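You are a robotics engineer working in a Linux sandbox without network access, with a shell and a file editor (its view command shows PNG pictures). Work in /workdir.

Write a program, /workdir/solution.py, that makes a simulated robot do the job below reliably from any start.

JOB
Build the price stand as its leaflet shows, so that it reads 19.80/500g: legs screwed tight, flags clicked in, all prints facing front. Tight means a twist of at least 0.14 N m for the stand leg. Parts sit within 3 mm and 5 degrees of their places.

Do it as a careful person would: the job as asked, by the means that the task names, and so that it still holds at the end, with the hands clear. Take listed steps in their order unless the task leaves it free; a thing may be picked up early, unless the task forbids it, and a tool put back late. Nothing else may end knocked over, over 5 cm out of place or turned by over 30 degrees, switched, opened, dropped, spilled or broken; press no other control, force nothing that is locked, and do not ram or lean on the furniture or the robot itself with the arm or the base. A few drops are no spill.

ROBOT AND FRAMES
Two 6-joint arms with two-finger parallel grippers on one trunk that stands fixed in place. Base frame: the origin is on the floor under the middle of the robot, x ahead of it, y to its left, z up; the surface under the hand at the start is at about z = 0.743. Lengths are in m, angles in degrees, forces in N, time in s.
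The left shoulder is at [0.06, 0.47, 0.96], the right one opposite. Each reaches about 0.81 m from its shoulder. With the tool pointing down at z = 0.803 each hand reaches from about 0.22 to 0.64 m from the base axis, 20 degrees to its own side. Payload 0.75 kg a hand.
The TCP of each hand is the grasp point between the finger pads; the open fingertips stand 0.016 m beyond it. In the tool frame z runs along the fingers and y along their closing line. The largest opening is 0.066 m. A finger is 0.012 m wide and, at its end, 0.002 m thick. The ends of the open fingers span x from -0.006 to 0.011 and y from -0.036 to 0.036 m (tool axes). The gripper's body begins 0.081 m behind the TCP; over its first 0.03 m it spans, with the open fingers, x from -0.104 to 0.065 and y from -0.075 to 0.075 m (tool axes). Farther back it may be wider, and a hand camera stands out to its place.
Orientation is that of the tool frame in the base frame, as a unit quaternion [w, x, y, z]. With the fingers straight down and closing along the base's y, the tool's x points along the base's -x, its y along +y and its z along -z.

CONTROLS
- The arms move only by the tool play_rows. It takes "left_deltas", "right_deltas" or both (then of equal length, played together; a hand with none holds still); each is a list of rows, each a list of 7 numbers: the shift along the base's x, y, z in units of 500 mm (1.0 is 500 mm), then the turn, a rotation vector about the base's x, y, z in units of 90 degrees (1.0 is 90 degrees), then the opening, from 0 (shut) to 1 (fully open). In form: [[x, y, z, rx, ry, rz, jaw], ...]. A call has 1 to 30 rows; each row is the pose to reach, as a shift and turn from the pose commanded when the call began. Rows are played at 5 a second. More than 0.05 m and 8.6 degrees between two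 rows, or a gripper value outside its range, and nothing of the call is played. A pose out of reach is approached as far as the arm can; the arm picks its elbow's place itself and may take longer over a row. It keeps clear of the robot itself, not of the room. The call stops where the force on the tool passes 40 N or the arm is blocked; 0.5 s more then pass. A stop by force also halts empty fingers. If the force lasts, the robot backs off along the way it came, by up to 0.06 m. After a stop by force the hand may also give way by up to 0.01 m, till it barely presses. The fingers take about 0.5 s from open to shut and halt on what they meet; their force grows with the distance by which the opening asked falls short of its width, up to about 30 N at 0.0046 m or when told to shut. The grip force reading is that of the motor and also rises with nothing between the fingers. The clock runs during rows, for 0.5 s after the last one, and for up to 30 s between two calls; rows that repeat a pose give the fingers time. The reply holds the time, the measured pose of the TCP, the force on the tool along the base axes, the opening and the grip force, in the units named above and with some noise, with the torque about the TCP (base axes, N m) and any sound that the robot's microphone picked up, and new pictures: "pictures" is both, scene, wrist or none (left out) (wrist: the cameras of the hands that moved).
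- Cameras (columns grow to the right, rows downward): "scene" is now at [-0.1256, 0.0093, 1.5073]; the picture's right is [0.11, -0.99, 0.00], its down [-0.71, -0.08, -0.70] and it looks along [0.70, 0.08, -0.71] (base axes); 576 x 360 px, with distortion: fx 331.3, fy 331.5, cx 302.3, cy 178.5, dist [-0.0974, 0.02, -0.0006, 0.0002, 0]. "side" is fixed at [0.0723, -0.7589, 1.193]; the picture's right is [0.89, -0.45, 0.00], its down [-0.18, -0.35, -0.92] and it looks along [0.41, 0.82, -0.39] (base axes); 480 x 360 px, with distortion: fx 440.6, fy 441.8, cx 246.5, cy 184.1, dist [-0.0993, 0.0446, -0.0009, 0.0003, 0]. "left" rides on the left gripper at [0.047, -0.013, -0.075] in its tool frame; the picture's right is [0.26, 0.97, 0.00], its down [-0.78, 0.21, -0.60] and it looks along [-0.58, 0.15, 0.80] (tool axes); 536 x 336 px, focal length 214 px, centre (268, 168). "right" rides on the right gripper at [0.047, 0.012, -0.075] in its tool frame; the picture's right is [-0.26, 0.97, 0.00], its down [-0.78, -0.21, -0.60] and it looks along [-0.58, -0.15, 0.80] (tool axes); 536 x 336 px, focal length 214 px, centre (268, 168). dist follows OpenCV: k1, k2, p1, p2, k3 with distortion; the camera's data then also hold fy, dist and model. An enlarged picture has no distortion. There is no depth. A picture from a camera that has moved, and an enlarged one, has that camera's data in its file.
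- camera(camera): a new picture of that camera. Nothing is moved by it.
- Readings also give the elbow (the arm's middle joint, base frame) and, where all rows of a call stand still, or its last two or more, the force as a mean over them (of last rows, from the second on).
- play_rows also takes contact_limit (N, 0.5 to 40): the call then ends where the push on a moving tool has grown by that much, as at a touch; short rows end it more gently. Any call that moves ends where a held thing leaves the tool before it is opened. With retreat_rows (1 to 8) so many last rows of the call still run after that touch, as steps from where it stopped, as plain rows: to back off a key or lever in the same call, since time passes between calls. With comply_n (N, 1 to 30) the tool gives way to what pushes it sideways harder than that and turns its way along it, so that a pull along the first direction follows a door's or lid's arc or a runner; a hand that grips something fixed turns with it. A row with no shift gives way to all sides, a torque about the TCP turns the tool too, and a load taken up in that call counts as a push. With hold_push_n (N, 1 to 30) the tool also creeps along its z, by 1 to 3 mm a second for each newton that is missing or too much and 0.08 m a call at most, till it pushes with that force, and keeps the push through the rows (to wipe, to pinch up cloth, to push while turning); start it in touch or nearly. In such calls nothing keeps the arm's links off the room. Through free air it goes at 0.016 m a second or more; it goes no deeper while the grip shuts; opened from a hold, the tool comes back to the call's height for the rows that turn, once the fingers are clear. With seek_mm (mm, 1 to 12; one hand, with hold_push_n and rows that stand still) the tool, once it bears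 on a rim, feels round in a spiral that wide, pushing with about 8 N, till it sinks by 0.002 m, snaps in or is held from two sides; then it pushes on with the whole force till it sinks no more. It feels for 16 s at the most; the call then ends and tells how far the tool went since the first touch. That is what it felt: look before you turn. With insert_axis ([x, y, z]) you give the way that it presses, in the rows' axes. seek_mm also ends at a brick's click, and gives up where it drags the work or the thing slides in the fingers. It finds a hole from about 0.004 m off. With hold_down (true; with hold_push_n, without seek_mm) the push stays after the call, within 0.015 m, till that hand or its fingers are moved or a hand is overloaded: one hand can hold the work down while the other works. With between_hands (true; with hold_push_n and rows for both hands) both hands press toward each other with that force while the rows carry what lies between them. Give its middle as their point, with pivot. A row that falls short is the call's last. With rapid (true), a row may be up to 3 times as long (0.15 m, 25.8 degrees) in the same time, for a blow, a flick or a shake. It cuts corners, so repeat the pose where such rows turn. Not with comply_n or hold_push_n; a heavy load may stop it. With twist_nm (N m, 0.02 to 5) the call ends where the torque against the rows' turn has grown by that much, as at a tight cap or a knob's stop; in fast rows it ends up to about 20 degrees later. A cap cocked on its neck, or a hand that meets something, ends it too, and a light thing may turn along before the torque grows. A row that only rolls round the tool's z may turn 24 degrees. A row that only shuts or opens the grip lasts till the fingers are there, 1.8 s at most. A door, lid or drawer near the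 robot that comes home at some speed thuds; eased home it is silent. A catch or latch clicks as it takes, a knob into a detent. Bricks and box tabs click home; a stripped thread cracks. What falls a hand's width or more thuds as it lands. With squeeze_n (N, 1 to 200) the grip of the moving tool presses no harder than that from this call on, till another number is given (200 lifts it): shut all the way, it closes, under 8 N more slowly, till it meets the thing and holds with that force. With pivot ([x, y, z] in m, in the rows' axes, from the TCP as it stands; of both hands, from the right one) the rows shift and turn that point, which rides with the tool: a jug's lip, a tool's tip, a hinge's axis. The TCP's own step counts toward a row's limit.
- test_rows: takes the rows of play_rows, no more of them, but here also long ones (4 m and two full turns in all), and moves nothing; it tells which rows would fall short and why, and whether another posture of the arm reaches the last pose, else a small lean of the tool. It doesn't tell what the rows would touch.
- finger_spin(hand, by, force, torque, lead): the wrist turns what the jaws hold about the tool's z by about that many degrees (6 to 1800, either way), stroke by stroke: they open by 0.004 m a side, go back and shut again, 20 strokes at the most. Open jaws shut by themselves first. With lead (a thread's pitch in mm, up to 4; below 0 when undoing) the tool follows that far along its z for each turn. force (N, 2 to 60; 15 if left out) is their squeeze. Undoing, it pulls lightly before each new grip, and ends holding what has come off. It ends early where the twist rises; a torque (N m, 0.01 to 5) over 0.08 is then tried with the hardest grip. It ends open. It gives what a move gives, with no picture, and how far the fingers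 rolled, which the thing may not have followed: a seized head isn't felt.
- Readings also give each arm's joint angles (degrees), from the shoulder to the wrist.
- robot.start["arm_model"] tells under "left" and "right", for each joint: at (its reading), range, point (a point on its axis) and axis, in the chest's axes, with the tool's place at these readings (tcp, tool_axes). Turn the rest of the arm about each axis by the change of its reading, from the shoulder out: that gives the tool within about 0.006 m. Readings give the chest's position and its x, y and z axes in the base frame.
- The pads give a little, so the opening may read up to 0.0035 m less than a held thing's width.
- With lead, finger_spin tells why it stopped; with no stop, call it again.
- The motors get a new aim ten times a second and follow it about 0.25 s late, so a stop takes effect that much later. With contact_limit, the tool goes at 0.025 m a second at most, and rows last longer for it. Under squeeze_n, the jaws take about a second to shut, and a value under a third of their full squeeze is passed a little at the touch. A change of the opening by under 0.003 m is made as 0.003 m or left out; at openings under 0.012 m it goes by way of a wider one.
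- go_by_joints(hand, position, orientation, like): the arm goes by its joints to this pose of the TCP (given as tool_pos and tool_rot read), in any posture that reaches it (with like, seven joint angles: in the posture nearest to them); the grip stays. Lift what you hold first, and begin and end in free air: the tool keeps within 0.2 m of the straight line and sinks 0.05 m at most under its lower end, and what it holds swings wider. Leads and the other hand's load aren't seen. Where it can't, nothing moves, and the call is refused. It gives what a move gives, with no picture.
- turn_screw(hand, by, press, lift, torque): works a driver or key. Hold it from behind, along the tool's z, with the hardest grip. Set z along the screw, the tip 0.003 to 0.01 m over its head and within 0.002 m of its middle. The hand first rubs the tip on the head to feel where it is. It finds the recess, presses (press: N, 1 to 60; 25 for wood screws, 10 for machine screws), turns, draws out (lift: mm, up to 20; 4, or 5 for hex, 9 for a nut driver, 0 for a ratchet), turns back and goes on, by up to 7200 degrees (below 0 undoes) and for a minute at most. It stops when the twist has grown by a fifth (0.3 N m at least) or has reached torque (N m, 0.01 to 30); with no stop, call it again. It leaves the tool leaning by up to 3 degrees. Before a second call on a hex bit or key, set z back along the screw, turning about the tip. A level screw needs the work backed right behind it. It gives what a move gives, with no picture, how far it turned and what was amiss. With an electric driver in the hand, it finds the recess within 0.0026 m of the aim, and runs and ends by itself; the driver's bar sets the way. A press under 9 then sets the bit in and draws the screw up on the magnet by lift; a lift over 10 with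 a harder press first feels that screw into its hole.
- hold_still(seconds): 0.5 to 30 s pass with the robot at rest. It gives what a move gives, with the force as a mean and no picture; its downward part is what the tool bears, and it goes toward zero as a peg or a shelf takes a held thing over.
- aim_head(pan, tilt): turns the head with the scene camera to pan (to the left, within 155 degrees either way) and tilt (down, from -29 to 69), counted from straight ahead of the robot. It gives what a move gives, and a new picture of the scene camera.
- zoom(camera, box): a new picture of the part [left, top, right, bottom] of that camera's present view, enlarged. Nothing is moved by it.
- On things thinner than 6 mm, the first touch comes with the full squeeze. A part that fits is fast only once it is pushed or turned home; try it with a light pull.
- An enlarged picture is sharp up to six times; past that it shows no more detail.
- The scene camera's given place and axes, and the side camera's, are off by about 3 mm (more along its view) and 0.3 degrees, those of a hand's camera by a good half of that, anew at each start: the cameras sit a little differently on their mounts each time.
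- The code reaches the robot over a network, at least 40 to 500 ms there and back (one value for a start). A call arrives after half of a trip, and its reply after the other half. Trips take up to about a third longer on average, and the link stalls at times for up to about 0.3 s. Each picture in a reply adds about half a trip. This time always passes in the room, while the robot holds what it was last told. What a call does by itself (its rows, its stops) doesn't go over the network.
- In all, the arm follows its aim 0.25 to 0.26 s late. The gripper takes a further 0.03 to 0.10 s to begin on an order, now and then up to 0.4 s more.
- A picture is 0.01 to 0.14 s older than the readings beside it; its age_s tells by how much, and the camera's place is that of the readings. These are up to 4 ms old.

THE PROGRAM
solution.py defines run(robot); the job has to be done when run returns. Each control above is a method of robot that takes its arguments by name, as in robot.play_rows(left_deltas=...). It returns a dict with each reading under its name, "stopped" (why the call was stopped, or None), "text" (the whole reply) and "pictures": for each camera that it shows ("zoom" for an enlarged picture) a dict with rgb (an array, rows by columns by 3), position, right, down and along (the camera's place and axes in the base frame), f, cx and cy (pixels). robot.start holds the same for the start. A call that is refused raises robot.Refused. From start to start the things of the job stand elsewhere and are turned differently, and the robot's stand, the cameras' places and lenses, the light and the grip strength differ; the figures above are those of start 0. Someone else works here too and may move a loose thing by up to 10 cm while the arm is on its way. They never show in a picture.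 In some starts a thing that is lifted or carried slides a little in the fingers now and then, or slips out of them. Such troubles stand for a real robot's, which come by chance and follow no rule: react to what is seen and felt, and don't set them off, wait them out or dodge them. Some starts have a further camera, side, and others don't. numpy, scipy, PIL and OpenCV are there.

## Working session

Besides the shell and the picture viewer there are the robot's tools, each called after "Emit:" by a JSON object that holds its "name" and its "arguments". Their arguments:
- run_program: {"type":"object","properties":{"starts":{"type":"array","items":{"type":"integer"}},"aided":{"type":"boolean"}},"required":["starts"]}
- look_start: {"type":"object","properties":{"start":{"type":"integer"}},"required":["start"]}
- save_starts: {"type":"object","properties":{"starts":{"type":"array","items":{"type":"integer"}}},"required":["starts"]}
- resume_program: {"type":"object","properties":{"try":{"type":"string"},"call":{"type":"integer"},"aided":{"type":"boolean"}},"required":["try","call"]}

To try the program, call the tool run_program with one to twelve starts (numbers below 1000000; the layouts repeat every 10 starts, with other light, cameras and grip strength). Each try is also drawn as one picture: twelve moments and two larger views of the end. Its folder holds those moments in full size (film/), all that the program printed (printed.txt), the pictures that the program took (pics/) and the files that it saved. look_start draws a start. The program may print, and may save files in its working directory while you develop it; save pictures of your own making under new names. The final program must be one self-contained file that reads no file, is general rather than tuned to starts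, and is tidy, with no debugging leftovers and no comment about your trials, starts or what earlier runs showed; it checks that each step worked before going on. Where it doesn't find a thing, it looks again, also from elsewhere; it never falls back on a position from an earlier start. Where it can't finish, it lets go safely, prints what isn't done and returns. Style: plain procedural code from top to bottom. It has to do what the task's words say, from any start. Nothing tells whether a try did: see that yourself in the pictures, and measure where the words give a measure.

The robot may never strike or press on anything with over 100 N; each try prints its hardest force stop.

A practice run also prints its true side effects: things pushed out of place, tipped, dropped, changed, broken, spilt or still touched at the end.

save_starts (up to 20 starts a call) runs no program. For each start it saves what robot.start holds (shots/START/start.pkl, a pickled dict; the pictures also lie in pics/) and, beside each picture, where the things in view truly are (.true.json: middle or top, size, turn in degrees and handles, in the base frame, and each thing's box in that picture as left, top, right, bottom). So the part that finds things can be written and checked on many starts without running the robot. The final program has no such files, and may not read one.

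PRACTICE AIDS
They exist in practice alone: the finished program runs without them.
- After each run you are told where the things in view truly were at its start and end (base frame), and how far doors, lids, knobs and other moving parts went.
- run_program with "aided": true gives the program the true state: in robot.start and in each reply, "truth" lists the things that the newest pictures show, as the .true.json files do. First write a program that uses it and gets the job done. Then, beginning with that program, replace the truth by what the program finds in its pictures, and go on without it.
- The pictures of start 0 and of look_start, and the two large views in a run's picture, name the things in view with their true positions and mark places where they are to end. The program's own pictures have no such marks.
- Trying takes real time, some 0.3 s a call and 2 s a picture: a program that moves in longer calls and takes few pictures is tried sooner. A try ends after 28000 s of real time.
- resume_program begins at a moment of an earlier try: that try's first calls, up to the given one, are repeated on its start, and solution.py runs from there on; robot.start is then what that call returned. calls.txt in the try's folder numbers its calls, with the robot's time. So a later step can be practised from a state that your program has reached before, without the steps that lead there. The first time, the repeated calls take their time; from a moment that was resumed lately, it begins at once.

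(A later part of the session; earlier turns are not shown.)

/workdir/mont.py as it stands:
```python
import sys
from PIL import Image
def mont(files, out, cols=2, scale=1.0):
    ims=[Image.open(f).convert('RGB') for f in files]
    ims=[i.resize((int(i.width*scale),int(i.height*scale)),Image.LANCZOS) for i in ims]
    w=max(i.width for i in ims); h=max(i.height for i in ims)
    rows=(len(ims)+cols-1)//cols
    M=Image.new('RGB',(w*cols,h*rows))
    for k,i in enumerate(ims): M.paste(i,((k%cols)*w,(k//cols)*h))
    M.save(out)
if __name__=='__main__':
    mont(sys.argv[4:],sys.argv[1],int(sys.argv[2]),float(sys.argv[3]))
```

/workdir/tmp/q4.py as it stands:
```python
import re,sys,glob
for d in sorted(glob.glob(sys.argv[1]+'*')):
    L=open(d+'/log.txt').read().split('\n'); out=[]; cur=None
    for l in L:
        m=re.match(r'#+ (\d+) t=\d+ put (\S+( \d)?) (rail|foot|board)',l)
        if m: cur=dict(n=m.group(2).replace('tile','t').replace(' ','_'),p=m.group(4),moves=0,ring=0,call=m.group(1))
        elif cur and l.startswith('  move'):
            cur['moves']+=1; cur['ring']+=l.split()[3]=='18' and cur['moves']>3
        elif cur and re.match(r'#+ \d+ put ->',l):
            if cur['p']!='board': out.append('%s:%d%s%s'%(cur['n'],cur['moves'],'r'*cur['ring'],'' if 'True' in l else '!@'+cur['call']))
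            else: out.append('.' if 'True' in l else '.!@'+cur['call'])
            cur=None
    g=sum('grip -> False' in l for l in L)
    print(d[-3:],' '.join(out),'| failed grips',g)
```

Emit:
{"name": "run_program", "arguments": {"starts": [120,121,122,123,124,127,128,129]}}

```text
start 120: the program ran to its end; ended at 1301 s after 978 calls; force stops 0; side effects: none; picture: runs/025_start120/film.png
truly, at the start (base frame, m): tile rail middle [0.535, -0.01, 0.768], turned -90.0 degrees; yuan tile middle [0.656, -0.183, 0.748], turned -71.0 degrees; number one tile middle [0.309, -0.016, 0.779], turned 176.0 degrees; number nine tile middle [0.382, -0.298, 0.771], turned -136.0 degrees; point tile middle [0.571, -0.235, 0.78], turned -90.0 degrees; number eight tile middle [0.599, 0.136, 0.779], turned -174.0 degrees; number zero tile middle [0.625, -0.064, 0.771], turned -108.0 degrees; weight tile middle [0.455, 0.215, 0.78], turned -90.0 degrees; red name card middle [0.595, -0.01, 0.814], turned -90.0 degrees; stand leg middle [0.354, 0.127, 0.762], turned -173.0 degrees; stand leg middle [0.355, -0.165, 0.782], turned -90.0 degrees; orange star flag middle [0.33, 0.05, 0.832], turned -90.0 degrees; green round flag middle [0.33, -0.07, 0.831], turned -90.0 degrees; number five tile middle [0.339, -0.235, 0.78], turned -90.0 degrees; clear divider middle [0.39, -0.36, 0.79], turned 0.0 degrees; clear divider middle [0.39, -0.398, 0.79], turned 0.0 degrees
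truly, at the end (base frame, m): tile rail middle [0.431, -0.01, 0.83], turned -90.0 degrees; yuan tile middle [0.422, 0.092, 0.861], turned -90.0 degrees; number one tile middle [0.422, 0.058, 0.861], turned -90.0 degrees; number nine tile middle [0.422, 0.024, 0.861], turned -90.0 degrees; point tile middle [0.422, -0.003, 0.861], turned -90.0 degrees; number eight tile middle [0.422, -0.03, 0.861], turned -90.0 degrees; number zero tile middle [0.422, -0.063, 0.861], turned -90.0 degrees; weight tile middle [0.422, -0.105, 0.861], turned -90.0 degrees; red name card middle [0.442, -0.009, 0.895], turned -90.0 degrees; stand leg middle [0.432, 0.07, 0.795], turned 84.0 degrees; stand leg middle [0.431, -0.09, 0.795], turned 127.0 degrees; orange star flag middle [0.432, 0.126, 0.913], turned -90.0 degrees; green round flag middle [0.431, -0.146, 0.911], turned -90.0 degrees; clear divider middle [0.39, -0.436, 0.79], turned 0.0 degrees; clear divider middle [0.39, -0.398, 0.79], turned 0.0 degrees; clear divider middle [0.39, -0.474, 0.79], turned 0.0 degrees

start 121: the program ran to its end; ended at 1568 s after 931 calls; force stops 0; side effects: none; picture: runs/025_start121/film.png
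truly, at the start (base frame, m): tile rail middle [0.535, -0.01, 0.768], turned -90.0 degrees; yuan tile middle [0.414, -0.189, 0.779], turned 123.0 degrees; number one tile middle [0.659, 0.212, 0.748], turned -84.0 degrees; number nine tile middle [0.527, -0.188, 0.779], turned -118.0 degrees; point tile middle [0.571, -0.235, 0.78], turned -90.0 degrees; number eight tile middle [0.471, 0.266, 0.771], turned -22.0 degrees; number zero tile middle [0.308, -0.139, 0.779], turned -67.0 degrees; weight tile middle [0.455, 0.215, 0.78], turned -90.0 degrees; red name card middle [0.595, -0.01, 0.814], turned -90.0 degrees; stand leg middle [0.359, 0.123, 0.762], turned -84.0 degrees; stand leg middle [0.369, -0.157, 0.762], turned -70.0 degrees; orange star flag middle [0.33, 0.05, 0.832], turned -90.0 degrees; green round flag middle [0.33, -0.07, 0.831], turned -90.0 degrees; number five tile middle [0.339, -0.235, 0.78], turned -90.0 degrees; clear divider middle [0.39, -0.36, 0.79], turned 0.0 degrees; number three tile middle [0.397, 0.215, 0.78], turned -90.0 degrees
truly, at the end (base frame, m): tile rail middle [0.43, -0.01, 0.83], turned -91.0 degrees; yuan tile middle [0.422, 0.092, 0.861], turned -90.0 degrees; number one tile middle [0.422, 0.058, 0.861], turned -91.0 degrees; number nine tile middle [0.422, 0.025, 0.861], turned -91.0 degrees; point tile middle [0.421, -0.002, 0.861], turned -91.0 degrees; number eight tile middle [0.422, -0.029, 0.861], turned -91.0 degrees; number zero tile middle [0.421, -0.064, 0.861], turned -91.0 degrees; weight tile middle [0.421, -0.105, 0.861], turned -91.0 degrees; red name card middle [0.442, -0.01, 0.895], turned -90.0 degrees; stand leg middle [0.431, 0.07, 0.795], turned 44.0 degrees; stand leg middle [0.43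, -0.09, 0.795], turned -31.0 degrees; orange star flag middle [0.432, 0.126, 0.913], turned -91.0 degrees; green round flag middle [0.429, -0.146, 0.911], turned -91.0 degrees; clear divider middle [0.39, -0.436, 0.79], turned 0.0 degrees; clear divider middle [0.39, -0.398, 0.79], turned 0.0 degrees; clear divider middle [0.39, -0.474, 0.79], turned 0.0 degrees

start 122: the program ran to its end; ended at 660 s after 390 calls; force stops 0; side effects: none; picture: runs/025_start122/film.png
truly, at the start (base frame, m): tile rail middle [0.535, 0.04, 0.768], turned -90.0 degrees; yuan tile middle [0.403, -0.245, 0.771], turned 63.0 degrees; number one tile middle [0.583, 0.203, 0.779], turned -119.0 degrees; number nine tile middle [0.417, -0.125, 0.779], turned -20.0 degrees; point tile middle [0.571, -0.185, 0.78], turned -90.0 degrees; number eight tile middle [0.279, -0.034, 0.768], turned 90.0 degrees; number zero tile middle [0.473, -0.24, 0.771], turned -164.0 degrees; weight tile middle [0.455, 0.265, 0.78], turned -90.0 degrees; red name card middle [0.595, 0.04, 0.814], turned -90.0 degrees; stand leg middle [0.329, 0.177, 0.762], turned -153.0 degrees; stand leg middle [0.344, -0.127, 0.762], turned -84.0 degrees; orange star flag middle [0.33, 0.1, 0.832], turned -90.0 degrees; green round flag middle [0.33, -0.02, 0.831], turned -90.0 degrees; number five tile middle [0.339, -0.185, 0.78], turned -90.0 degrees; clear divider middle [0.39, -0.31, 0.79], turned 0.0 degrees; clear divider middle [0.39, -0.348, 0.79], turned 0.0 degrees
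truly, at the end (base frame, m): tile rail middle [0.535, 0.04, 0.768], turned -90.0 degrees; yuan tile middle [0.403, -0.245, 0.771], turned 63.0 degrees; number one tile middle [0.583, 0.203, 0.779], turned -119.0 degrees; number nine tile middle [0.456, -0.139, 0.766], turned 13.0 degrees; point tile middle [0.571, -0.185, 0.78], turned -90.0 degrees; number eight tile middle [0.279, -0.034, 0.768], turned 90.0 degrees; number zero tile middle [0.473, -0.24, 0.771], turned -164.0 degrees; weight tile middle [0.455, 0.265, 0.78], turned -90.0 degrees; red name card middle [0.595, 0.04, 0.814], turned -90.0 degrees; stand leg middle [0.43, 0.12, 0.795], turned 43.0 degrees; stand leg middle [0.486, -0.116, 0.762], turned 62.0 degrees; orange star flag middle [0.33, 0.1, 0.832], turned -90.0 degrees; green round flag middle [0.33, -0.02, 0.831], turned -90.0 degrees; clear divider middle [0.39, -0.424, 0.79], turned 0.0 degrees; clear divider middle [0.39, -0.386, 0.79], turned 0.0 degrees; purple price tag middle [0.335, -0.5, 0.768], turned -90.0 degrees

start 123: the program ran to its end; ended at 1549 s after 1058 calls; force stops 0; side effects: none; picture: runs/025_start123/film.png
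truly, at the start (base frame, m): tile rail middle [0.535, -0.01, 0.768], turned -90.0 degrees; yuan tile middle [0.529, -0.32, 0.764], turned 161.0 degrees; number one tile middle [0.36, 0.278, 0.771], turned -127.0 degrees; number nine tile middle [0.303, -0.171, 0.779], turned 91.0 degrees; point tile middle [0.571, -0.235, 0.78], turned -90.0 degrees; number eight tile middle [0.251, 0.133, 0.745], turned 91.0 degrees; number zero tile middle [0.657, -0.208, 0.748], turned -79.0 degrees; weight tile middle [0.455, 0.215, 0.78], turned -90.0 degrees; red name card middle [0.595, -0.01, 0.814], turned -90.0 degrees; stand leg middle [0.355, 0.145, 0.782], turned -90.0 degrees; stand leg middle [0.355, -0.165, 0.782], turned -90.0 degrees; orange star flag middle [0.33, 0.05, 0.832], turned -90.0 degrees; green round flag middle [0.33, -0.07, 0.831], turned -90.0 degrees; number three tile middle [0.397, 0.215, 0.78], turned -90.0 degrees; stand foot middle [0.43, -0.01, 0.763], turned -90.0 degrees; parts board middle [0.455, -0.01, 0.756], turned -90.0 degrees
truly, at the end (base frame, m): tile rail middle [0.429, -0.011, 0.83], turned -91.0 degrees; yuan tile middle [0.422, 0.092, 0.861], turned -91.0 degrees; number one tile middle [0.421, 0.058, 0.861], turned -91.0 degrees; number nine tile middle [0.421, 0.024, 0.861], turned -91.0 degrees; point tile middle [0.42, -0.003, 0.861], turned -91.0 degrees; number eight tile middle [0.42, -0.03, 0.861], turned -91.0 degrees; number zero tile middle [0.42, -0.064, 0.861], turned -91.0 degrees; weight tile middle [0.419, -0.105, 0.861], turned -91.0 degrees; red name card middle [0.44, -0.011, 0.895], turned -91.0 degrees; stand leg middle [0.431, 0.07, 0.795], turned -134.0 degrees; stand leg middle [0.428, -0.09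, 0.795], turned 1.0 degrees; orange star flag middle [0.432, 0.125, 0.913], turned -91.0 degrees; green round flag middle [0.427, -0.147, 0.911], turned -91.0 degrees; clear divider middle [0.39, -0.436, 0.79], turned 0.0 degrees; clear divider middle [0.39, -0.398, 0.79], turned 0.0 degrees; clear divider middle [0.39, -0.474, 0.79], turned 0.0 degrees

start 124: the program ran to its end; ended at 1298 s after 898 calls; force stops 0; side effects: none; picture: runs/025_start124/film.png
truly, at the start (base frame, m): tile rail middle [0.535, 0.09, 0.768], turned -90.0 degrees; yuan tile middle [0.446, -0.072, 0.779], turned 141.0 degrees; number one tile middle [0.486, 0.245, 0.779], turned 69.0 degrees; number nine tile middle [0.603, -0.225, 0.761], turned -165.0 degrees; point tile middle [0.571, -0.135, 0.78], turned -90.0 degrees; number eight tile middle [0.371, 0.37, 0.771], turned -50.0 degrees; number zero tile middle [0.376, -0.051, 0.779], turned -173.0 degrees; weight tile middle [0.455, 0.315, 0.78], turned -90.0 degrees; red name card middle [0.595, 0.09, 0.814], turned -90.0 degrees; stand leg middle [0.355, 0.245, 0.782], turned -90.0 degrees; stand leg middle [0.373, -0.084, 0.763], turned -20.0 degrees; orange star flag middle [0.33, 0.15, 0.832], turned -90.0 degrees; green round flag middle [0.33, 0.03, 0.831], turned -90.0 degrees; number five tile middle [0.339, -0.135, 0.78], turned -90.0 degrees; clear divider middle [0.39, -0.26, 0.79], turned 0.0 degrees; clear divider middle [0.39, -0.298, 0.79], turned 0.0 degrees
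truly, at the end (base frame, m): tile rail middle [0.427, 0.092, 0.83], turned -92.0 degrees; yuan tile middle [0.422, 0.194, 0.861], turned -92.0 degrees; number one tile middle [0.42, 0.161, 0.861], turned -91.0 degrees; number nine tile middle [0.419, 0.126, 0.861], turned -92.0 degrees; point tile middle [0.418, 0.099, 0.861], turned -93.0 degrees; number eight tile middle [0.418, 0.073, 0.861], turned -92.0 degrees; number zero tile middle [0.416, 0.039, 0.861], turned -92.0 degrees; weight tile middle [0.415, -0.003, 0.861], turned -92.0 degrees; red name card middle [0.438, 0.091, 0.895], turned -92.0 degrees; stand leg middle [0.43, 0.172, 0.795], turned -8.0 degrees; stand leg middle [0.425, 0.012, 0.795], turned -63.0 degrees; orange star flag middle [0.431, 0.228, 0.913], turned -92.0 degrees; green round flag middle [0.423, -0.044, 0.911], turned -92.0 degrees; purple price tag middle [0.335, -0.45, 0.768], turned -90.0 degrees; clear divider middle [0.39, -0.374, 0.79], turned 0.0 degrees; clear divider middle [0.39, -0.336, 0.79], turned 0.0 degrees

start 127: the program ran to its end; ended at 1908 s after 1149 calls; force stops 0; side effects: none; picture: runs/025_start127/film.png
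truly, at the start (base frame, m): tile rail middle [0.561, -0.051, 0.769], turned -91.0 degrees; yuan tile middle [0.475, -0.328, 0.771], turned 34.0 degrees; number one tile middle [0.612, 0.135, 0.78], turned 32.0 degrees; number nine tile middle [0.348, -0.069, 0.779], turned 88.0 degrees; point tile middle [0.621, -0.265, 0.781], turned -90.0 degrees; number eight tile middle [0.5, 0.132, 0.779], turned -10.0 degrees; number zero tile middle [0.588, -0.337, 0.771], turned 17.0 degrees; weight tile middle [0.505, 0.185, 0.78], turned -90.0 degrees; red name card middle [0.645, -0.04, 0.815], turned -90.0 degrees; stand leg middle [0.393, 0.122, 0.762], turned 94.0 degrees; stand leg middle [0.405, -0.195, 0.783], turned -90.0 degrees; orange star flag middle [0.38, 0.02, 0.833], turned -90.0 degrees; green round flag middle [0.38, -0.1, 0.831], turned -90.0 degrees; number five tile middle [0.389, -0.265, 0.78], turned -90.0 degrees; number three tile middle [0.447, 0.185, 0.78], turned -90.0 degrees; stand foot middle [0.48, -0.04, 0.763], turned -90.0 degrees
truly, at the end (base frame, m): tile rail middle [0.476, -0.037, 0.83], turned -90.0 degrees; yuan tile middle [0.466, 0.065, 0.861], turned -89.0 degrees; number one tile middle [0.466, 0.031, 0.861], turned -90.0 degrees; number nine tile middle [0.467, -0.003, 0.861], turned -90.0 degrees; point tile middle [0.467, -0.03, 0.861], turned -90.0 degrees; number eight tile middle [0.467, -0.057, 0.861], turned -90.0 degrees; number zero tile middle [0.467, -0.091, 0.861], turned -90.0 degrees; weight tile middle [0.468, -0.131, 0.861], turned -89.0 degrees; red name card middle [0.487, -0.037, 0.895], turned -90.0 degrees; stand leg middle [0.475, 0.043, 0.795], turned 115.0 degrees; stand leg middle [0.477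, -0.117, 0.795], turned -92.0 degrees; orange star flag middle [0.475, 0.099, 0.913], turned -90.0 degrees; green round flag middle [0.477, -0.173, 0.911], turned -89.0 degrees; clear divider middle [0.44, -0.41, 0.79], turned 0.0 degrees; clear divider middle [0.44, -0.448, 0.79], turned 0.0 degrees; clear divider middle [0.44, -0.486, 0.79], turned 0.0 degrees

start 128: the program ran to its end; ended at 1703 s after 1192 calls; force stops 2, the hardest at 40 N; side effects: none; picture: runs/025_start128/film.png
truly, at the start (base frame, m): tile rail middle [0.582, 0.061, 0.768], turned 91.0 degrees; yuan tile middle [0.491, -0.185, 0.771], turned 48.0 degrees; number one tile middle [0.607, 0.268, 0.779], turned 5.0 degrees; number nine tile middle [0.417, 0.006, 0.779], turned 101.0 degrees; point tile middle [0.621, -0.135, 0.78], turned -90.0 degrees; number eight tile middle [0.348, 0.299, 0.779], turned 85.0 degrees; number zero tile middle [0.566, -0.208, 0.757], turned -120.0 degrees; weight tile middle [0.505, 0.315, 0.78], turned -90.0 degrees; red name card middle [0.645, 0.09, 0.814], turned -90.0 degrees; stand leg middle [0.404, 0.262, 0.762], turned -72.0 degrees; stand leg middle [0.405, -0.065, 0.782], turned -90.0 degrees; orange star flag middle [0.38, 0.15, 0.832], turned -90.0 degrees; green round flag middle [0.38, 0.03, 0.831], turned -90.0 degrees; number five tile middle [0.389, -0.135, 0.78], turned -90.0 degrees; clear divider middle [0.44, -0.26, 0.79], turned 0.0 degrees; number three tile middle [0.447, 0.315, 0.78], turned -90.0 degrees
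truly, at the end (base frame, m): tile rail middle [0.48, 0.09, 0.83], turned -91.0 degrees; yuan tile middle [0.473, 0.193, 0.861], turned -91.0 degrees; number one tile middle [0.472, 0.158, 0.861], turned -91.0 degrees; number nine tile middle [0.472, 0.125, 0.861], turned -91.0 degrees; point tile middle [0.471, 0.097, 0.861], turned -91.0 degrees; number eight tile middle [0.471, 0.071, 0.861], turned -91.0 degrees; number zero tile middle [0.469, 0.037, 0.861], turned -91.0 degrees; weight tile middle [0.469, -0.004, 0.861], turned -91.0 degrees; red name card middle [0.491, 0.091, 0.895], turned -91.0 degrees; stand leg middle [0.481, 0.17, 0.795], turned 149.0 degrees; stand leg middle [0.478, 0.01, 0.795], turned -32.0 degrees; orange star flag middle [0.483, 0.226, 0.913], turned -91.0 degrees; green round flag middle [0.471, -0.157, 0.77], turned -178.0 degrees; purple price tag middle [0.385, -0.45, 0.768], turned -90.0 degrees; clear divider middle [0.44, -0.374, 0.79], turned 0.0 degrees; clear divider middle [0.44, -0.336, 0.79], turned 0.0 degrees

start 129: the program ran to its end; ended at 1159 s after 863 calls; force stops 0; side effects: none; picture: runs/025_start129/film.png
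truly, at the start (base frame, m): tile rail middle [0.535, 0.09, 0.768], turned -90.0 degrees; yuan tile middle [0.307, -0.115, 0.779], turned 69.0 degrees; number one tile middle [0.455, 0.262, 0.779], turned 42.0 degrees; number nine tile middle [0.298, -0.036, 0.779], turned 128.0 degrees; point tile middle [0.571, -0.135, 0.78], turned -90.0 degrees; number eight tile middle [0.535, 0.269, 0.779], turned 121.0 degrees; number zero tile middle [0.302, -0.159, 0.779], turned -99.0 degrees; weight tile middle [0.455, 0.315, 0.78], turned -90.0 degrees; red name card middle [0.595, 0.09, 0.814], turned -90.0 degrees; stand leg middle [0.354, 0.252, 0.762], turned -87.0 degrees; stand leg middle [0.378, -0.076, 0.764], turned 22.0 degrees; orange star flag middle [0.33, 0.15, 0.832], turned -90.0 degrees; green round flag middle [0.33, 0.03, 0.831], turned -90.0 degrees; number five tile middle [0.339, -0.135, 0.78], turned -90.0 degrees; clear divider middle [0.39, -0.26, 0.79], turned 0.0 degrees; clear divider middle [0.39, -0.298, 0.79], turned 0.0 degrees
truly, at the end (base frame, m): tile rail middle [0.427, 0.092, 0.83], turned -91.0 degrees; yuan tile middle [0.42, 0.194, 0.861], turned -91.0 degrees; number one tile middle [0.419, 0.16, 0.861], turned -91.0 degrees; number nine tile middle [0.419, 0.126, 0.861], turned -91.0 degrees; point tile middle [0.418, 0.099, 0.861], turned -91.0 degrees; number eight tile middle [0.418, 0.072, 0.861], turned -91.0 degrees; number zero tile middle [0.417, 0.038, 0.861], turned -91.0 degrees; weight tile middle [0.416, -0.003, 0.861], turned -91.0 degrees; red name card middle [0.438, 0.091, 0.895], turned -91.0 degrees; stand leg middle [0.429, 0.172, 0.795], turned 142.0 degrees; stand leg middle [0.425, 0.012, 0.795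], turned -102.0 degrees; orange star flag middle [0.429, 0.228, 0.913], turned -91.0 degrees; green round flag middle [0.425, -0.044, 0.911], turned -90.0 degrees; purple price tag middle [0.335, -0.45, 0.768], turned -90.0 degrees; clear divider middle [0.39, -0.374, 0.79], turned 0.0 degrees; clear divider middle [0.39, -0.336, 0.79], turned 0.0 degrees
```

```bash
cd /workdir; for s in 120 121 122 123 124 127 128 129; do echo "$s: $(cat runs/025_start$s/printed.txt | tail -2 | tr '\n' ' ' | cut -c1-200) | $(grep PROGRESS runs/025_start$s/log.txt | awk '{print $2 ($3=="False"?"!":"")}' | tr '\n' ' ') | lose $(grep -c '^#* [0-9]* t=[0-9]* lose' runs/025_start$s/log.txt)"; done; python3 tmp/q4.py runs/025; grep -h "TEXT" runs/025_start*/log.txt | sed 's/TEXT [0-9]*//' | cut -c1-90 | sort | uniq -c | sort -rn | head -20
```

```text
120:  | ready left right rail yuan one nine point eight zero weight card star round click  | lose 0
121:  | ready left right rail yuan one nine point eight zero weight card star round click  | lose 0
122:  | ready left right  | lose 1
123:  | ready left right rail yuan one nine point eight zero weight card star round click  | lose 1
124:  | ready left right rail yuan one nine point eight zero weight card star round click  | lose 0
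127:  | ready left right rail yuan one nine point eight zero weight card star round click straight click straight click straight click straight click straight  | lose 0
128:  | ready left right rail yuan one nine point eight zero weight card star round click! straight round!  | lose 1
129:  | ready left right rail yuan one nine point eight zero weight card star round click straight  | lose 0
120 . leg_1:5 leg_0:6 rail:7 . . . t30_5:6r t30_4:5 t30_6:7 t16:19rrrr . t30_3:5 . . t30_7:6r t44:5 card:5 star:7 round:7 | failed grips 0
121 . leg_0:7 . leg_1:5 rail:8r . t30_3:8r . . . t30_6:7 t30_4:6r t16:8r t30_7:6 t30_5:7r t44:6 card:5 star:7 round:7 | failed grips 0
122 . leg_0:5 leg_1:25rrrrrr!@205 . leg_1:23rrrrrr!@301 .!@359 . | failed grips 0
123 leg_1:6r leg_0:7 rail:7 . . t30_7:7 t30_5:8r t30_3:7 t16:12rr . . t30_4:7r . . . t30_6:7 t44:5 card:6r star:7 round:7 | failed grips 1
124 leg_1:8r . . leg_0:5 rail:5 . t30_4:7 t30_3:5 . . t30_7:5 . t16:5 t30_6:5 t30_5:8r t44:5 card:6r star:6 round:5 | failed grips 0
127 leg_0:5 leg_1:7 rail:7 t30_7:11r t30_3:6 . t30_5:7r t30_5:5 t30_5:5 t30_5:7 t16:5 . t30_4:6 t30_6:5 . t44:7 card:8r star:7 round:6 | failed grips 1
128 . leg_0:6 leg_1:5 . . rail:10rr . t30_6:5 t30_4:6 t30_3:5 . t16:27rrrrrr!@711 t16:11rr t30_5:8r . . t30_7:7r t44:5 card:5 star:6 round:7 | failed grips 0
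129 leg_0:7 leg_1:6 rail:5 t30_6:5 t30_3:7 t30_5:7 . t16:7 t30_4:5 t30_7:6r t44:8r card:5 star:7 round:5 round:5 | failed grips 0
     22     stops so far: 2, the hardest at 40 N
     11     heard: snap
      4     stopped in row 3 (left hand): the torque grew by the amount asked; the commanded pose 
      4     stopped in row 13 (left hand): the torque grew by the amount asked; the commanded pose
      3     stops so far: 1, the hardest at 40 N
      3     stopped in row 3 (right hand): the torque grew by the amount asked; the commanded pose
      1     stopped in row 9 (left hand): the torque grew by the amount asked; the commanded pose 
      1     stopped in row 8 (left hand): the torque grew by the amount asked; the commanded pose 
      1     stopped in row 3 (right hand): the force on the tool passed its limit at 40 N (the rea
      1     stopped in row 2 (right hand): the force on the tool passed its limit at 40 N (the rea
      1     stopped in row 2 (left hand): the torque grew by the amount asked; the commanded pose 
      1     stopped in row 15 (left hand): the torque grew by the amount asked; the commanded pose
      1     stopped in row 13 (right hand): the torque grew by the amount asked; the commanded pos
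      1     stopped in row 12 (left hand): the torque grew by the amount asked; the commanded pose
      1     heard: snap, snap
```

```bash
cd /workdir && sed -n '/PROGRESS left leg/,$p' runs/025_start122/log.txt | grep -v "^   part\|^  look" | cut -c1-210 | head -90
```

```text
PROGRESS left leg True 330.6
CHECKPOINT left leg 185
# 185 t=331 fit right leg
## 185 t=331 plan leg 1 [-24.7 -80.1  17.5   0.    0.   -0.1]
## 185 plan -> {hand=right tool=[-100.8 -169.1   19.9  -14.6 -153.8   -3.3] width=18 cost=7.98 target=[-24.7 -80.1  17.5   0.    0.   -0.1] final=True} cpu 0
>> 185 right leg leg 1 take right True 7.98
## 185 t=331 grip leg 1 {hand=right tool=[-100.8 -169.1   19.9  -14.6 -153.8   -3.3] width=18 cost=7.98 target=[-24.7 -80.1  17.5   0.    0.   -0.1] final=True} <function carry_out.<locals>.<lambda> at 0x7f71ee
  move 186 left 17 miss [1.2 0.8 0.7] open 30.4  trim [0. 0. 0.] 
  move 188 right 12 miss [ 0.6 -0.1  1.9] open 27.0  trim [0. 0. 0.] 
  move 193 right 6 miss [ 0.3 -0.2  0.5] open 27.0  trim [-0.1  0.  -1.3] 
  move 196 right 3 miss [0.2 1.4 1.4] open 27.0  trim [ 0.   0.1 -1.1] 
  move 199 right 1 miss [2.  0.9 1.2] open 27.0  trim [-0.1 -0.9 -1.4] 
## 202 grip -> True cpu 1
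  move 203 right 6 miss [ 0.2 -0.8 -2. ] open 16.3 [-141.9 -162.8   46.3    9.9   95.5   -6.6] inhand [  36.2    0.    23.8   -1.2 -110.     0.8] trim [-0.1 -0.9 -1.4] 
## 205 t=355 plan leg 1 [-24.7 -80.2  17.5   0.    0.   -0. ]
## 205 plan -> {hand=right tool=[-100.  -170.8   51.9  -13.7 -153.5   -3.6] width=18 cost=8.99 target=[-24.7 -80.2  17.5   0.    0.   -0. ] final=True} cpu 0
>> 205 right leg leg 1 held right True 8.99
## 205 t=355 put leg 1 foot [  0.  -80.   17.5   0.    0.    0. ] 6.50
  move 206 right 25 miss [ 0.7 -1.   1.4] open 16.3 [-24.  -81.1  45.8   0.1  -0.  119.9] inhand [  36.3   -0.2   23.6   -1.5 -109.4    0.4] trim [0. 0. 0.] 
  move 212 right 4 miss [ 1.2 -0.5 -0.8] open 16.3 [-23.9 -80.4  25.3  -0.1   0.4 119.7] inhand [  36.4   -0.1   23.5   -1.5 -109.1    0.5] trim [-0.4  0.5 -0.8] 
  move 215 right 4 miss [1.6 0.2 5.2] open 16.3 [-24.1 -79.6  22.4   0.3   0.2 119.7] inhand [  36.4   -0.1   23.5   -1.5 -109.1    0.5] trim [-0.7  0.4  0.1] 
  move 216 right 18 miss [1.7 0.4 4.7] open 16.3 [-24.2 -79.3  22.4   0.6   0.3 119.9] inhand [  36.4   -0.1   23.5   -1.5 -109.1    0.5] trim [-0.7  0.4  0.1] 
  move 219 right 6 miss [-0.8 -0.5 -2.6] open 16.3 [-26.4 -80.2  24.5   0.2   0.5 120.1] inhand [  36.4   -0.1   23.5   -1.4 -109.     0.5] trim [-0.7  0.4  0.1] 
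  move 222 right 5 miss [-1.4  0.   0.8] open 16.3 [-25.8 -79.4  29.5  -0.1  -0.5 120.4] inhand [  36.4   -0.    23.5   -1.5 -108.9    0.5] trim [0.4 0.3 1.5] 
  move 225 right 5 miss [-0.5 -0.4 -1.1] open 16.3 [-24.2 -80.3  26.    0.1  -0.  120. ] inhand [  36.4   -0.    23.5   -1.5 -108.9    0.5] trim [ 1.1  0.  -0. ] 
  move 228 right 4 miss [0.3 0.2 5.1] open 16.3 [-23.7 -79.6  22.8   0.2   0.1 119.7] inhand [  36.4   -0.    23.5   -1.4 -108.9    0.5] trim [1.  0.1 0.6] 
  move 229 right 18 miss [0.4 0.6 4.4] open 16.3 [-23.6 -79.1  22.9   0.4  -0.1 119.9] inhand [  36.4   -0.    23.5   -1.4 -108.9    0.5] trim [1.  0.1 0.6] 
  move 232 right 5 miss [0.3 0.9 1.2] open 16.3 [-23.  -78.7  28.8  -0.3  -0.5 120.2] inhand [  36.4   -0.    23.4   -1.4 -108.6    0.5] trim [1.  0.1 0.6] 
  move 235 right 5 miss [-0.9  0.9 -1. ] open 16.3 [-25.1 -79.4  25.6   0.2  -0.1 120.1] inhand [  36.5    0.    23.4   -1.4 -108.5    0.5] trim [ 0.4 -0.6 -0.6] 
  move 238 right 4 miss [0.1 2.2 6.6] open 16.3 [-23.9 -78.4  24.1   0.7   0.2 119.8] inhand [  36.5    0.    23.3   -1.4 -108.5    0.6] trim [ 0.8 -0.8  0.3] 
  move 239 right 18 miss [-0.9  1.9  4.3] open 16.5 [-24.1 -78.5  23.8  -0.4  -0.9 120.1] inhand [  36.5    0.    23.3   -1.4 -108.5    0.6] trim [ 0.8 -0.8  0.3] 
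  move 242 right 5 miss [0.2 0.8 0.3] open 16.5 [-23.3 -79.9  27.7  -0.1  -0.2 119.9] inhand [  36.6    0.    22.9   -1.3 -107.7    0.6] trim [ 0.8 -0.8  0.3] 
  move 245 right 4 miss [1.4 3.5 9. ] open 16.5 [-22.6 -76.9  26.1   0.1  -0.7 120. ] inhand [  36.6    0.    22.8   -1.3 -107.5    0.6] trim [ 0.4 -0.8 -0.1] 
  move 246 right 18 miss [0.6 0.9 4.7] open 16.5 [-23.5 -79.7  25.8   0.2  -0.2 120.1] inhand [  36.6    0.    22.8   -1.3 -107.5    0.6] trim [ 0.4 -0.8 -0.1] 
  move 249 right 5 miss [ 0.  -1.7 -1.2] open 16.5 [-24.  -82.5  25.6  -0.3   0.2 120.1] inhand [  36.6    0.    22.7   -1.3 -107.4    0.6] trim [ 0.4 -0.8 -0.1] 
  move 252 right 5 miss [ 0.2 -0.2 -2. ] open 16.5 [-23.9 -79.5  25.7   0.1   0.1 120. ] inhand [  36.7    0.    22.7   -1.3 -107.3    0.6] trim [0.3 0.7 0.6] 
  move 255 right 4 miss [2.5 2.2 8.1] open 16.5 [-21.6 -76.9  26.7   0.1  -0.9 119.6] inhand [  36.7    0.    22.7   -1.3 -107.3    0.6] trim [0.1 0.4 1.3] 
  move 256 right 18 miss [0.8 1.5 2.6] open 16.5 [-23.3 -77.7  25.8  -0.   -0.7 120.2] inhand [  36.7    0.    22.7   -1.3 -107.3    0.6] trim [0.1 0.4 1.3] 
  move 259 right 5 miss [-0.9 -0.3 -2.1] open 16.5 [-25.2 -79.9  26.2   0.1   0.  120.1] inhand [  36.7    0.    22.6   -1.3 -107.4    0.6] trim [0.1 0.4 1.3] 
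  move 262 right 5 miss [-0.2 -0.7 -1.6] open 16.5 [-24.  -80.3  27.2  -0.   -0.  119.9] inhand [  36.7    0.    22.6   -1.3 -107.3    0.6] trim [0.7 0.3 1.6] 
  move 265 right 4 miss [2.7 3.  7.2] open 16.5 [-20.7 -76.   26.   -0.2  -1.  119.8] inhand [  36.7    0.    22.6   -1.3 -107.3    0.6] trim [0.5 0.5 1.7] 
  move 266 right 18 miss [1.4 1.5 3.5] open 16.5 [-22.2 -77.5  26.2  -0.1  -0.8 120.1] inhand [  36.7    0.    22.6   -1.3 -107.3    0.6] trim [0.5 0.5 1.7] 
  move 269 right 4 miss [ 0.6  0.2 -1.6] open 16.5 [-23.1 -79.   44.2   0.1  -0.4 120.1] inhand [  36.7    0.    22.6   -1.3 -107.3    0.6] trim [0.5 0.5 1.7] 
## 269 put -> False cpu 7
## 269 t=454 plan leg 1 [-24.2 -80.   17.5   0.    0.    0.1]
## 269 plan -> {hand=right tool=[ -17.8  -88.4   85.9 -105.3   62.1   77.8] width=18 cost=14.32 target=[-135.  -110.    13.9   74.1   74.1  -66. ] final=False} cpu 0
>> 269 right leg leg 1 held right False 14.32
## 269 t=454 put leg 1 board [-135.  -110.    13.9   74.1   74.1  -66. ] 0
  move 271 right 34 miss [ 0.3 -0.3 -0.6] open 16.3 [-134.7 -110.6   33.1   73.9   74.   -65.4] inhand [  36.7    0.    22.6   -1.3 -107.3    0.6] trim [0. 0. 0.] 
  move 276 right 4 miss [-0.6 -1.1 -2. ] open 16.3 [-135.8 -111.    14.8   73.8   74.2  -66.6] inhand [  36.9    0.    22.3   -1.4 -107.1    0.6] trim [-0.   0.1 -0.1] 
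  move 279 right 2 miss [1.  1.  1.8] open 16.3 [-133.6 -108.3   15.1   74.5   74.2  -65.4] inhand [  36.8    0.    22.3   -1.4 -107.3    0.6] trim [0.5 0.6 0.8] 
### 281 t=471 let_go leg 1 board [-135.  -110.    13.9   74.1   74.1  -66. ] False
  move 284 right 6 miss [ 1.8  1.6 -0.6] open 27.4  trim [0.5 0.6 0.8] 
### 286 let_go -> None cpu 0
## 286 put -> True cpu 2
## 286 t=477 plan leg 1 [-24.2 -79.9  17.5   0.    0.    0.1]
## 286 plan -> {hand=right tool=[-134.3 -149.6   19.2 -112.  -113.2  -26.2] width=18 cost=6.70 target=[-24.2 -79.9  17.5   0.    0.    0.1] final=True} cpu 0
>> 286 right leg leg 1 take right True 6.70
## 286 t=477 grip leg 1 {hand=right tool=[-134.3 -149.6   19.2 -112.  -113.2  -26.2] width=18 cost=6.70 target=[-24.2 -79.9  17.5   0.    0.    0.1] final=True} <function carry_out.<locals>.<lambda> at 0x7f71ee
  move 287 right 1 miss [1.3 1.  0.1] open 27.4  trim [0. 0. 0.] 
  move 292 right 5 miss [ 0.1 -0.9 -1.1] open 27.4  trim [-0.7 -0.5 -0.2] 
  move 295 right 3 miss [ 0.5 -1.  -0.7] open 27.4  trim [-0.3  0.3  0.4] 
## 298 grip -> True cpu 1
  move 299 right 6 miss [ 0.2  0.7 -1. ] open 16.5 [-134.9 -106.6   49.1   73.2   74.3  -65.4] inhand [  35.8   -0.    23.2   -0.  -110.     0. ] trim [-0.3  0.3  0.4] 
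## 301 t=491 plan leg 1 [-24.3 -79.9  17.5   0.    0.    0. ]
## 301 plan -> {hand=right tool=[-134.3 -149.    54.4 -111.6 -113.6  -26.1] width=18 cost=7.84 target=[-24.3 -79.9  17.5   0.    0.    0. ] final=True} cpu 0
>> 301 right leg leg 1 held right True 7.84
## 301 t=491 put leg 1 foot [  0.  -80.   17.5   0.    0.    0. ] 6.50
  move 303 right 36 miss [-0.3  0.1 -1. ] open 16.5 [-24.7 -79.7  43.7   0.    0.  120. ] inhand [  35.6   -0.2   23.2   -1.6 -109.8    0.5] trim [0. 0. 0.] 
  move 308 right 4 miss [-0.8 -0.6 -2.4] open 16.5 [-25.2 -80.8  25.1   0.    0.4 120.2] inhand [  35.7   -0.    23.    -2.  -109.6    1.1] trim [0.  0.  0.8] 
  move 311 right 5 miss [-0.3 -0.1 -0.8] open 16.5 [-24.2 -79.5  28.    0.   -0.1 120.2] inhand [  35.7    0.    23.    -2.1 -109.6    1.2] trim [0.7 0.4 1.6] 
  move 314 right 4 miss [0.3 1.5 4.7] open 16.3 [-23.7 -78.1  22.9   0.6  -0.1 119.7] inhand [  35.7    0.    23.1   -2.  -109.6    1.1] trim [0.4 0.1 1.1] 
  move 315 right 18 miss [-0.1  1.7  3.6] open 16.3 [-24.  -78.   22.7   0.3  -0.1 119.9] inhand [  35.7    0.    23.1   -2.  -109.6    1.1] trim [0.4 0.1 1.1] 
  move 318 right 6 miss [ 0.7  0.3 -0.9] open 16.3 [-22.8 -79.6  27.   -0.2   0.  119.9] inhand [  35.8    0.    22.5   -1.9 -108.6    1.1] trim [0.4 0.1 1.1] 
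  move 321 right 5 miss [ 1.   0.7 -1. ] open 16.3 [-23.2 -79.3  27.   -0.2  -0.3 120.1] inhand [  35.8    0.1   22.3   -1.9 -108.3    1.2] trim [-0.3 -0.1  1. ] 
  move 324 right 5 miss [ 0.7 -0.1 -1.5] open 16.3 [-24.3 -80.4  26.4   0.1  -0.  119.9] inhand [  35.9    0.1   22.3   -1.9 -108.1    1.3] trim [-0.7 -0.4  1.1] 
  move 327 right 4 miss [2.  2.7 7.6] open 16.3 [-22.8 -77.   26.    0.3  -0.5 119.8] inhand [  35.9    0.1   22.2   -1.9 -108.1    1.3] trim [-0.6 -0.1  1.5] 
  move 328 right 18 miss [0.8 0.6 3.3] open 16.3 [-24.1 -79.3  25.7   0.2  -0.2 120. ] inhand [  35.9    0.1   22.2   -1.9 -108.1    1.3] trim [-0.6 -0.1  1.5] 
  move 331 right 5 miss [ 0.1 -0.1 -0.7] open 16.3 [-24.8 -80.1  27.6   0.    0.3 120.2] inhand [  35.9    0.1   22.2   -1.9 -108.1    1.3] trim [-0.6 -0.1  1.5] 
  move 334 right 4 miss [1.8 3.4 8.3] open 16.3 [-22.8 -76.2  26.4   0.4  -0.6 119.8] inhand [  35.9    0.1   22.2   -2.  -108.     1.4] trim [-0.3  0.   1.1] 
  move 335 right 18 miss [1.4 2.6 3.5] open 16.3 [-23.1 -76.9  26.1   0.3  -0.7 120.1] inhand [  35.9    0.1   22.2   -2.  -108.     1.4] trim [-0.3  0.   1.1] 
  move 338 right 5 miss [ 0.3  0.2 -1.1] open 16.3 [-24.3 -79.7  27.    0.2  -0.  120.1] inhand [  35.9    0.1   22.1   -1.9 -108.     1.3] trim [-0.3  0.   1.1] 
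  move 341 right 4 miss [1.8 3.7 7.8] open 16.3 [-22.5 -76.   26.1   0.2  -0.9 120. ] inhand [  35.9    0.1   22.2   -1.9 -108.     1.3] trim [-0.4 -0.1  1.1] 
  move 342 right 18 miss [1.  0.9 3.6] open 16.3 [-23.4 -78.9  25.8  -0.   -0.6 120.1] inhand [  35.9    0.1   22.2   -1.9 -108.     1.3] trim [-0.4 -0.1  1.1] 
  move 345 right 5 miss [ 0.7  0.5 -2.9] open 16.3 [-24.  -79.6  25.1   0.    0.3 120.1] inhand [  35.9    0.1   22.2   -1.8 -108.1    1.2] trim [-0.4 -0.1  1.1] 
  move 348 right 3 miss [3.3 3.1 6.9] open 16.3 [-21.3 -76.7  26.2   0.1  -1.  119.8] inhand [  36.     0.1   22.1   -1.9 -108.     1.2] trim [-0.6 -0.3  2.2] 
  move 349 right 18 miss [0.3 1.4 2.7] open 16.3 [-24.5 -78.5  26.1   0.2  -0.6 120. ] inhand [  36.     0.1   22.1   -1.9 -108.     1.2] trim [-0.6 -0.3  2.2] 
  move 352 right 5 miss [ 0.9  0.3 -1.7] open 16.3 [-23.9 -79.9  27.4   0.2   0.  120. ] inhand [  35.9    0.1   22.1   -1.8 -108.     1.2] trim [-0.6 -0.3  2.2] 
  move 355 right 4 miss [2.7 2.5 7.1] open 16.3 [-22.2 -77.4  26.1   0.2  -0.7 119.6] inhand [  35.9    0.1   22.1   -1.8 -108.     1.2] trim [-0.7 -0.2  2. ] 
  move 356 right 18 miss [1.1 1.  3. ] open 16.3 [-23.7 -78.8  26.   -0.1  -0.8 120.1] inhand [  35.9    0.1   22.1   -1.8 -108.     1.2] trim [-0.7 -0.2  2. ] 
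```

```bash
cd /workdir && grep "^  look" runs/025_start122/log.txt | awk '$2>=204 && $2<=236' | cut -c1-200; cd runs/025_start122/ov; python3 ../../../mont.py ../../../tmp/a.png 2 1.1 0213_scene.jpg 0214_right.jpg 0217_scene.jpg 0218_right.jpg
```

```text
  look 204 scene board 0.95 foot 1.00 round 0.88 tile30_2 0.90 *leg_1 0.91
  look 205 right board 0.96 foot 0.66 tile30_2 0.89 *leg_1 0.87
  look 208 scene board 0.99 *card 0.97
  look 209 scene board 0.96 foot 0.99 round 0.88 tile30_2 0.91 *tile30_3 0.84
  look 210 scene board 0.94 foot 1.00 card 0.96 star 0.83 round 0.87 leg_0 0.88 tile30_2 0.91 *leg_1 0.89
  look 211 right board 0.78 rail 0.89 foot 0.99 card 0.44 star 0.68 round 0.78 leg_0 0.82 tile44 0.95 tile30_0 0.95 tile30_5 0.92 *leg_1 0.88
  look 213 scene board 0.95 foot 1.00 star 0.86 round 0.88 leg_0 0.87 tile30_2 0.94 *leg_1 0.90
  look 214 right board 0.96 foot 0.78 card 0.40 star 0.76 round 0.77 leg_0 0.93 tile44 0.98 tile30_0 1.00 tile30_5 0.98 *leg_1 0.90
  look 217 scene board 0.94 foot 1.00 star 0.86 round 0.88 leg_0 0.87 tile30_2 0.92 *leg_1 0.88
  look 218 right board 0.98 foot 0.63 card 0.43 star 0.87 round 0.77 leg_0 0.92 tile44 0.98 tile30_0 1.00 tile30_5 1.00 *leg_1 0.90
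  look 220 scene board 0.95 foot 1.00 star 0.86 round 0.85 leg_0 0.81 tile30_2 0.91 *leg_1 0.88
  look 221 right board 0.99 foot 0.58 card 0.42 star 0.70 round 0.78 leg_0 0.87 tile44 1.00 tile30_0 1.00 tile30_5 1.00 *leg_1 0.88
  look 223 scene board 0.96 foot 0.99 star 0.85 round 0.88 leg_0 0.91 tile30_2 0.91 *leg_1 0.88
  look 224 right board 0.84 foot 0.87 card 0.41 star 0.71 round 0.77 leg_0 0.85 tile44 0.97 tile30_0 1.00 tile30_5 0.98 *leg_1 0.87
  look 226 scene board 0.94 foot 0.99 star 0.85 round 0.88 leg_0 0.91 tile30_2 0.91 *leg_1 0.89
  look 227 right board 0.99 foot 0.74 card 0.36 star 0.71 round 0.74 leg_0 0.92 tile44 1.00 tile30_0 1.00 tile30_5 1.00 *leg_1 0.88
  look 230 scene board 0.95 foot 1.00 star 0.86 round 0.86 leg_0 0.88 tile30_2 0.91 *leg_1 0.87
  look 231 right board 1.00 foot 0.81 card 0.72 star 0.73 round 0.79 leg_0 0.91 tile44 1.00 tile30_0 1.00 tile30_5 1.00 *leg_1 0.86
  look 233 scene board 0.95 foot 0.99 star 0.85 round 0.86 leg_0 0.85 tile30_2 0.92 *leg_1 0.89
  look 234 right board 0.91 foot 0.92 card 0.57 star 0.84 round 0.66 leg_0 0.83 tile44 0.97 tile30_0 0.97 tile30_5 1.00 *leg_1 0.89
  look 236 scene board 0.95 foot 0.99 star 0.85 round 0.86 leg_0 0.90 tile30_2 0.91 *leg_1 0.91
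```

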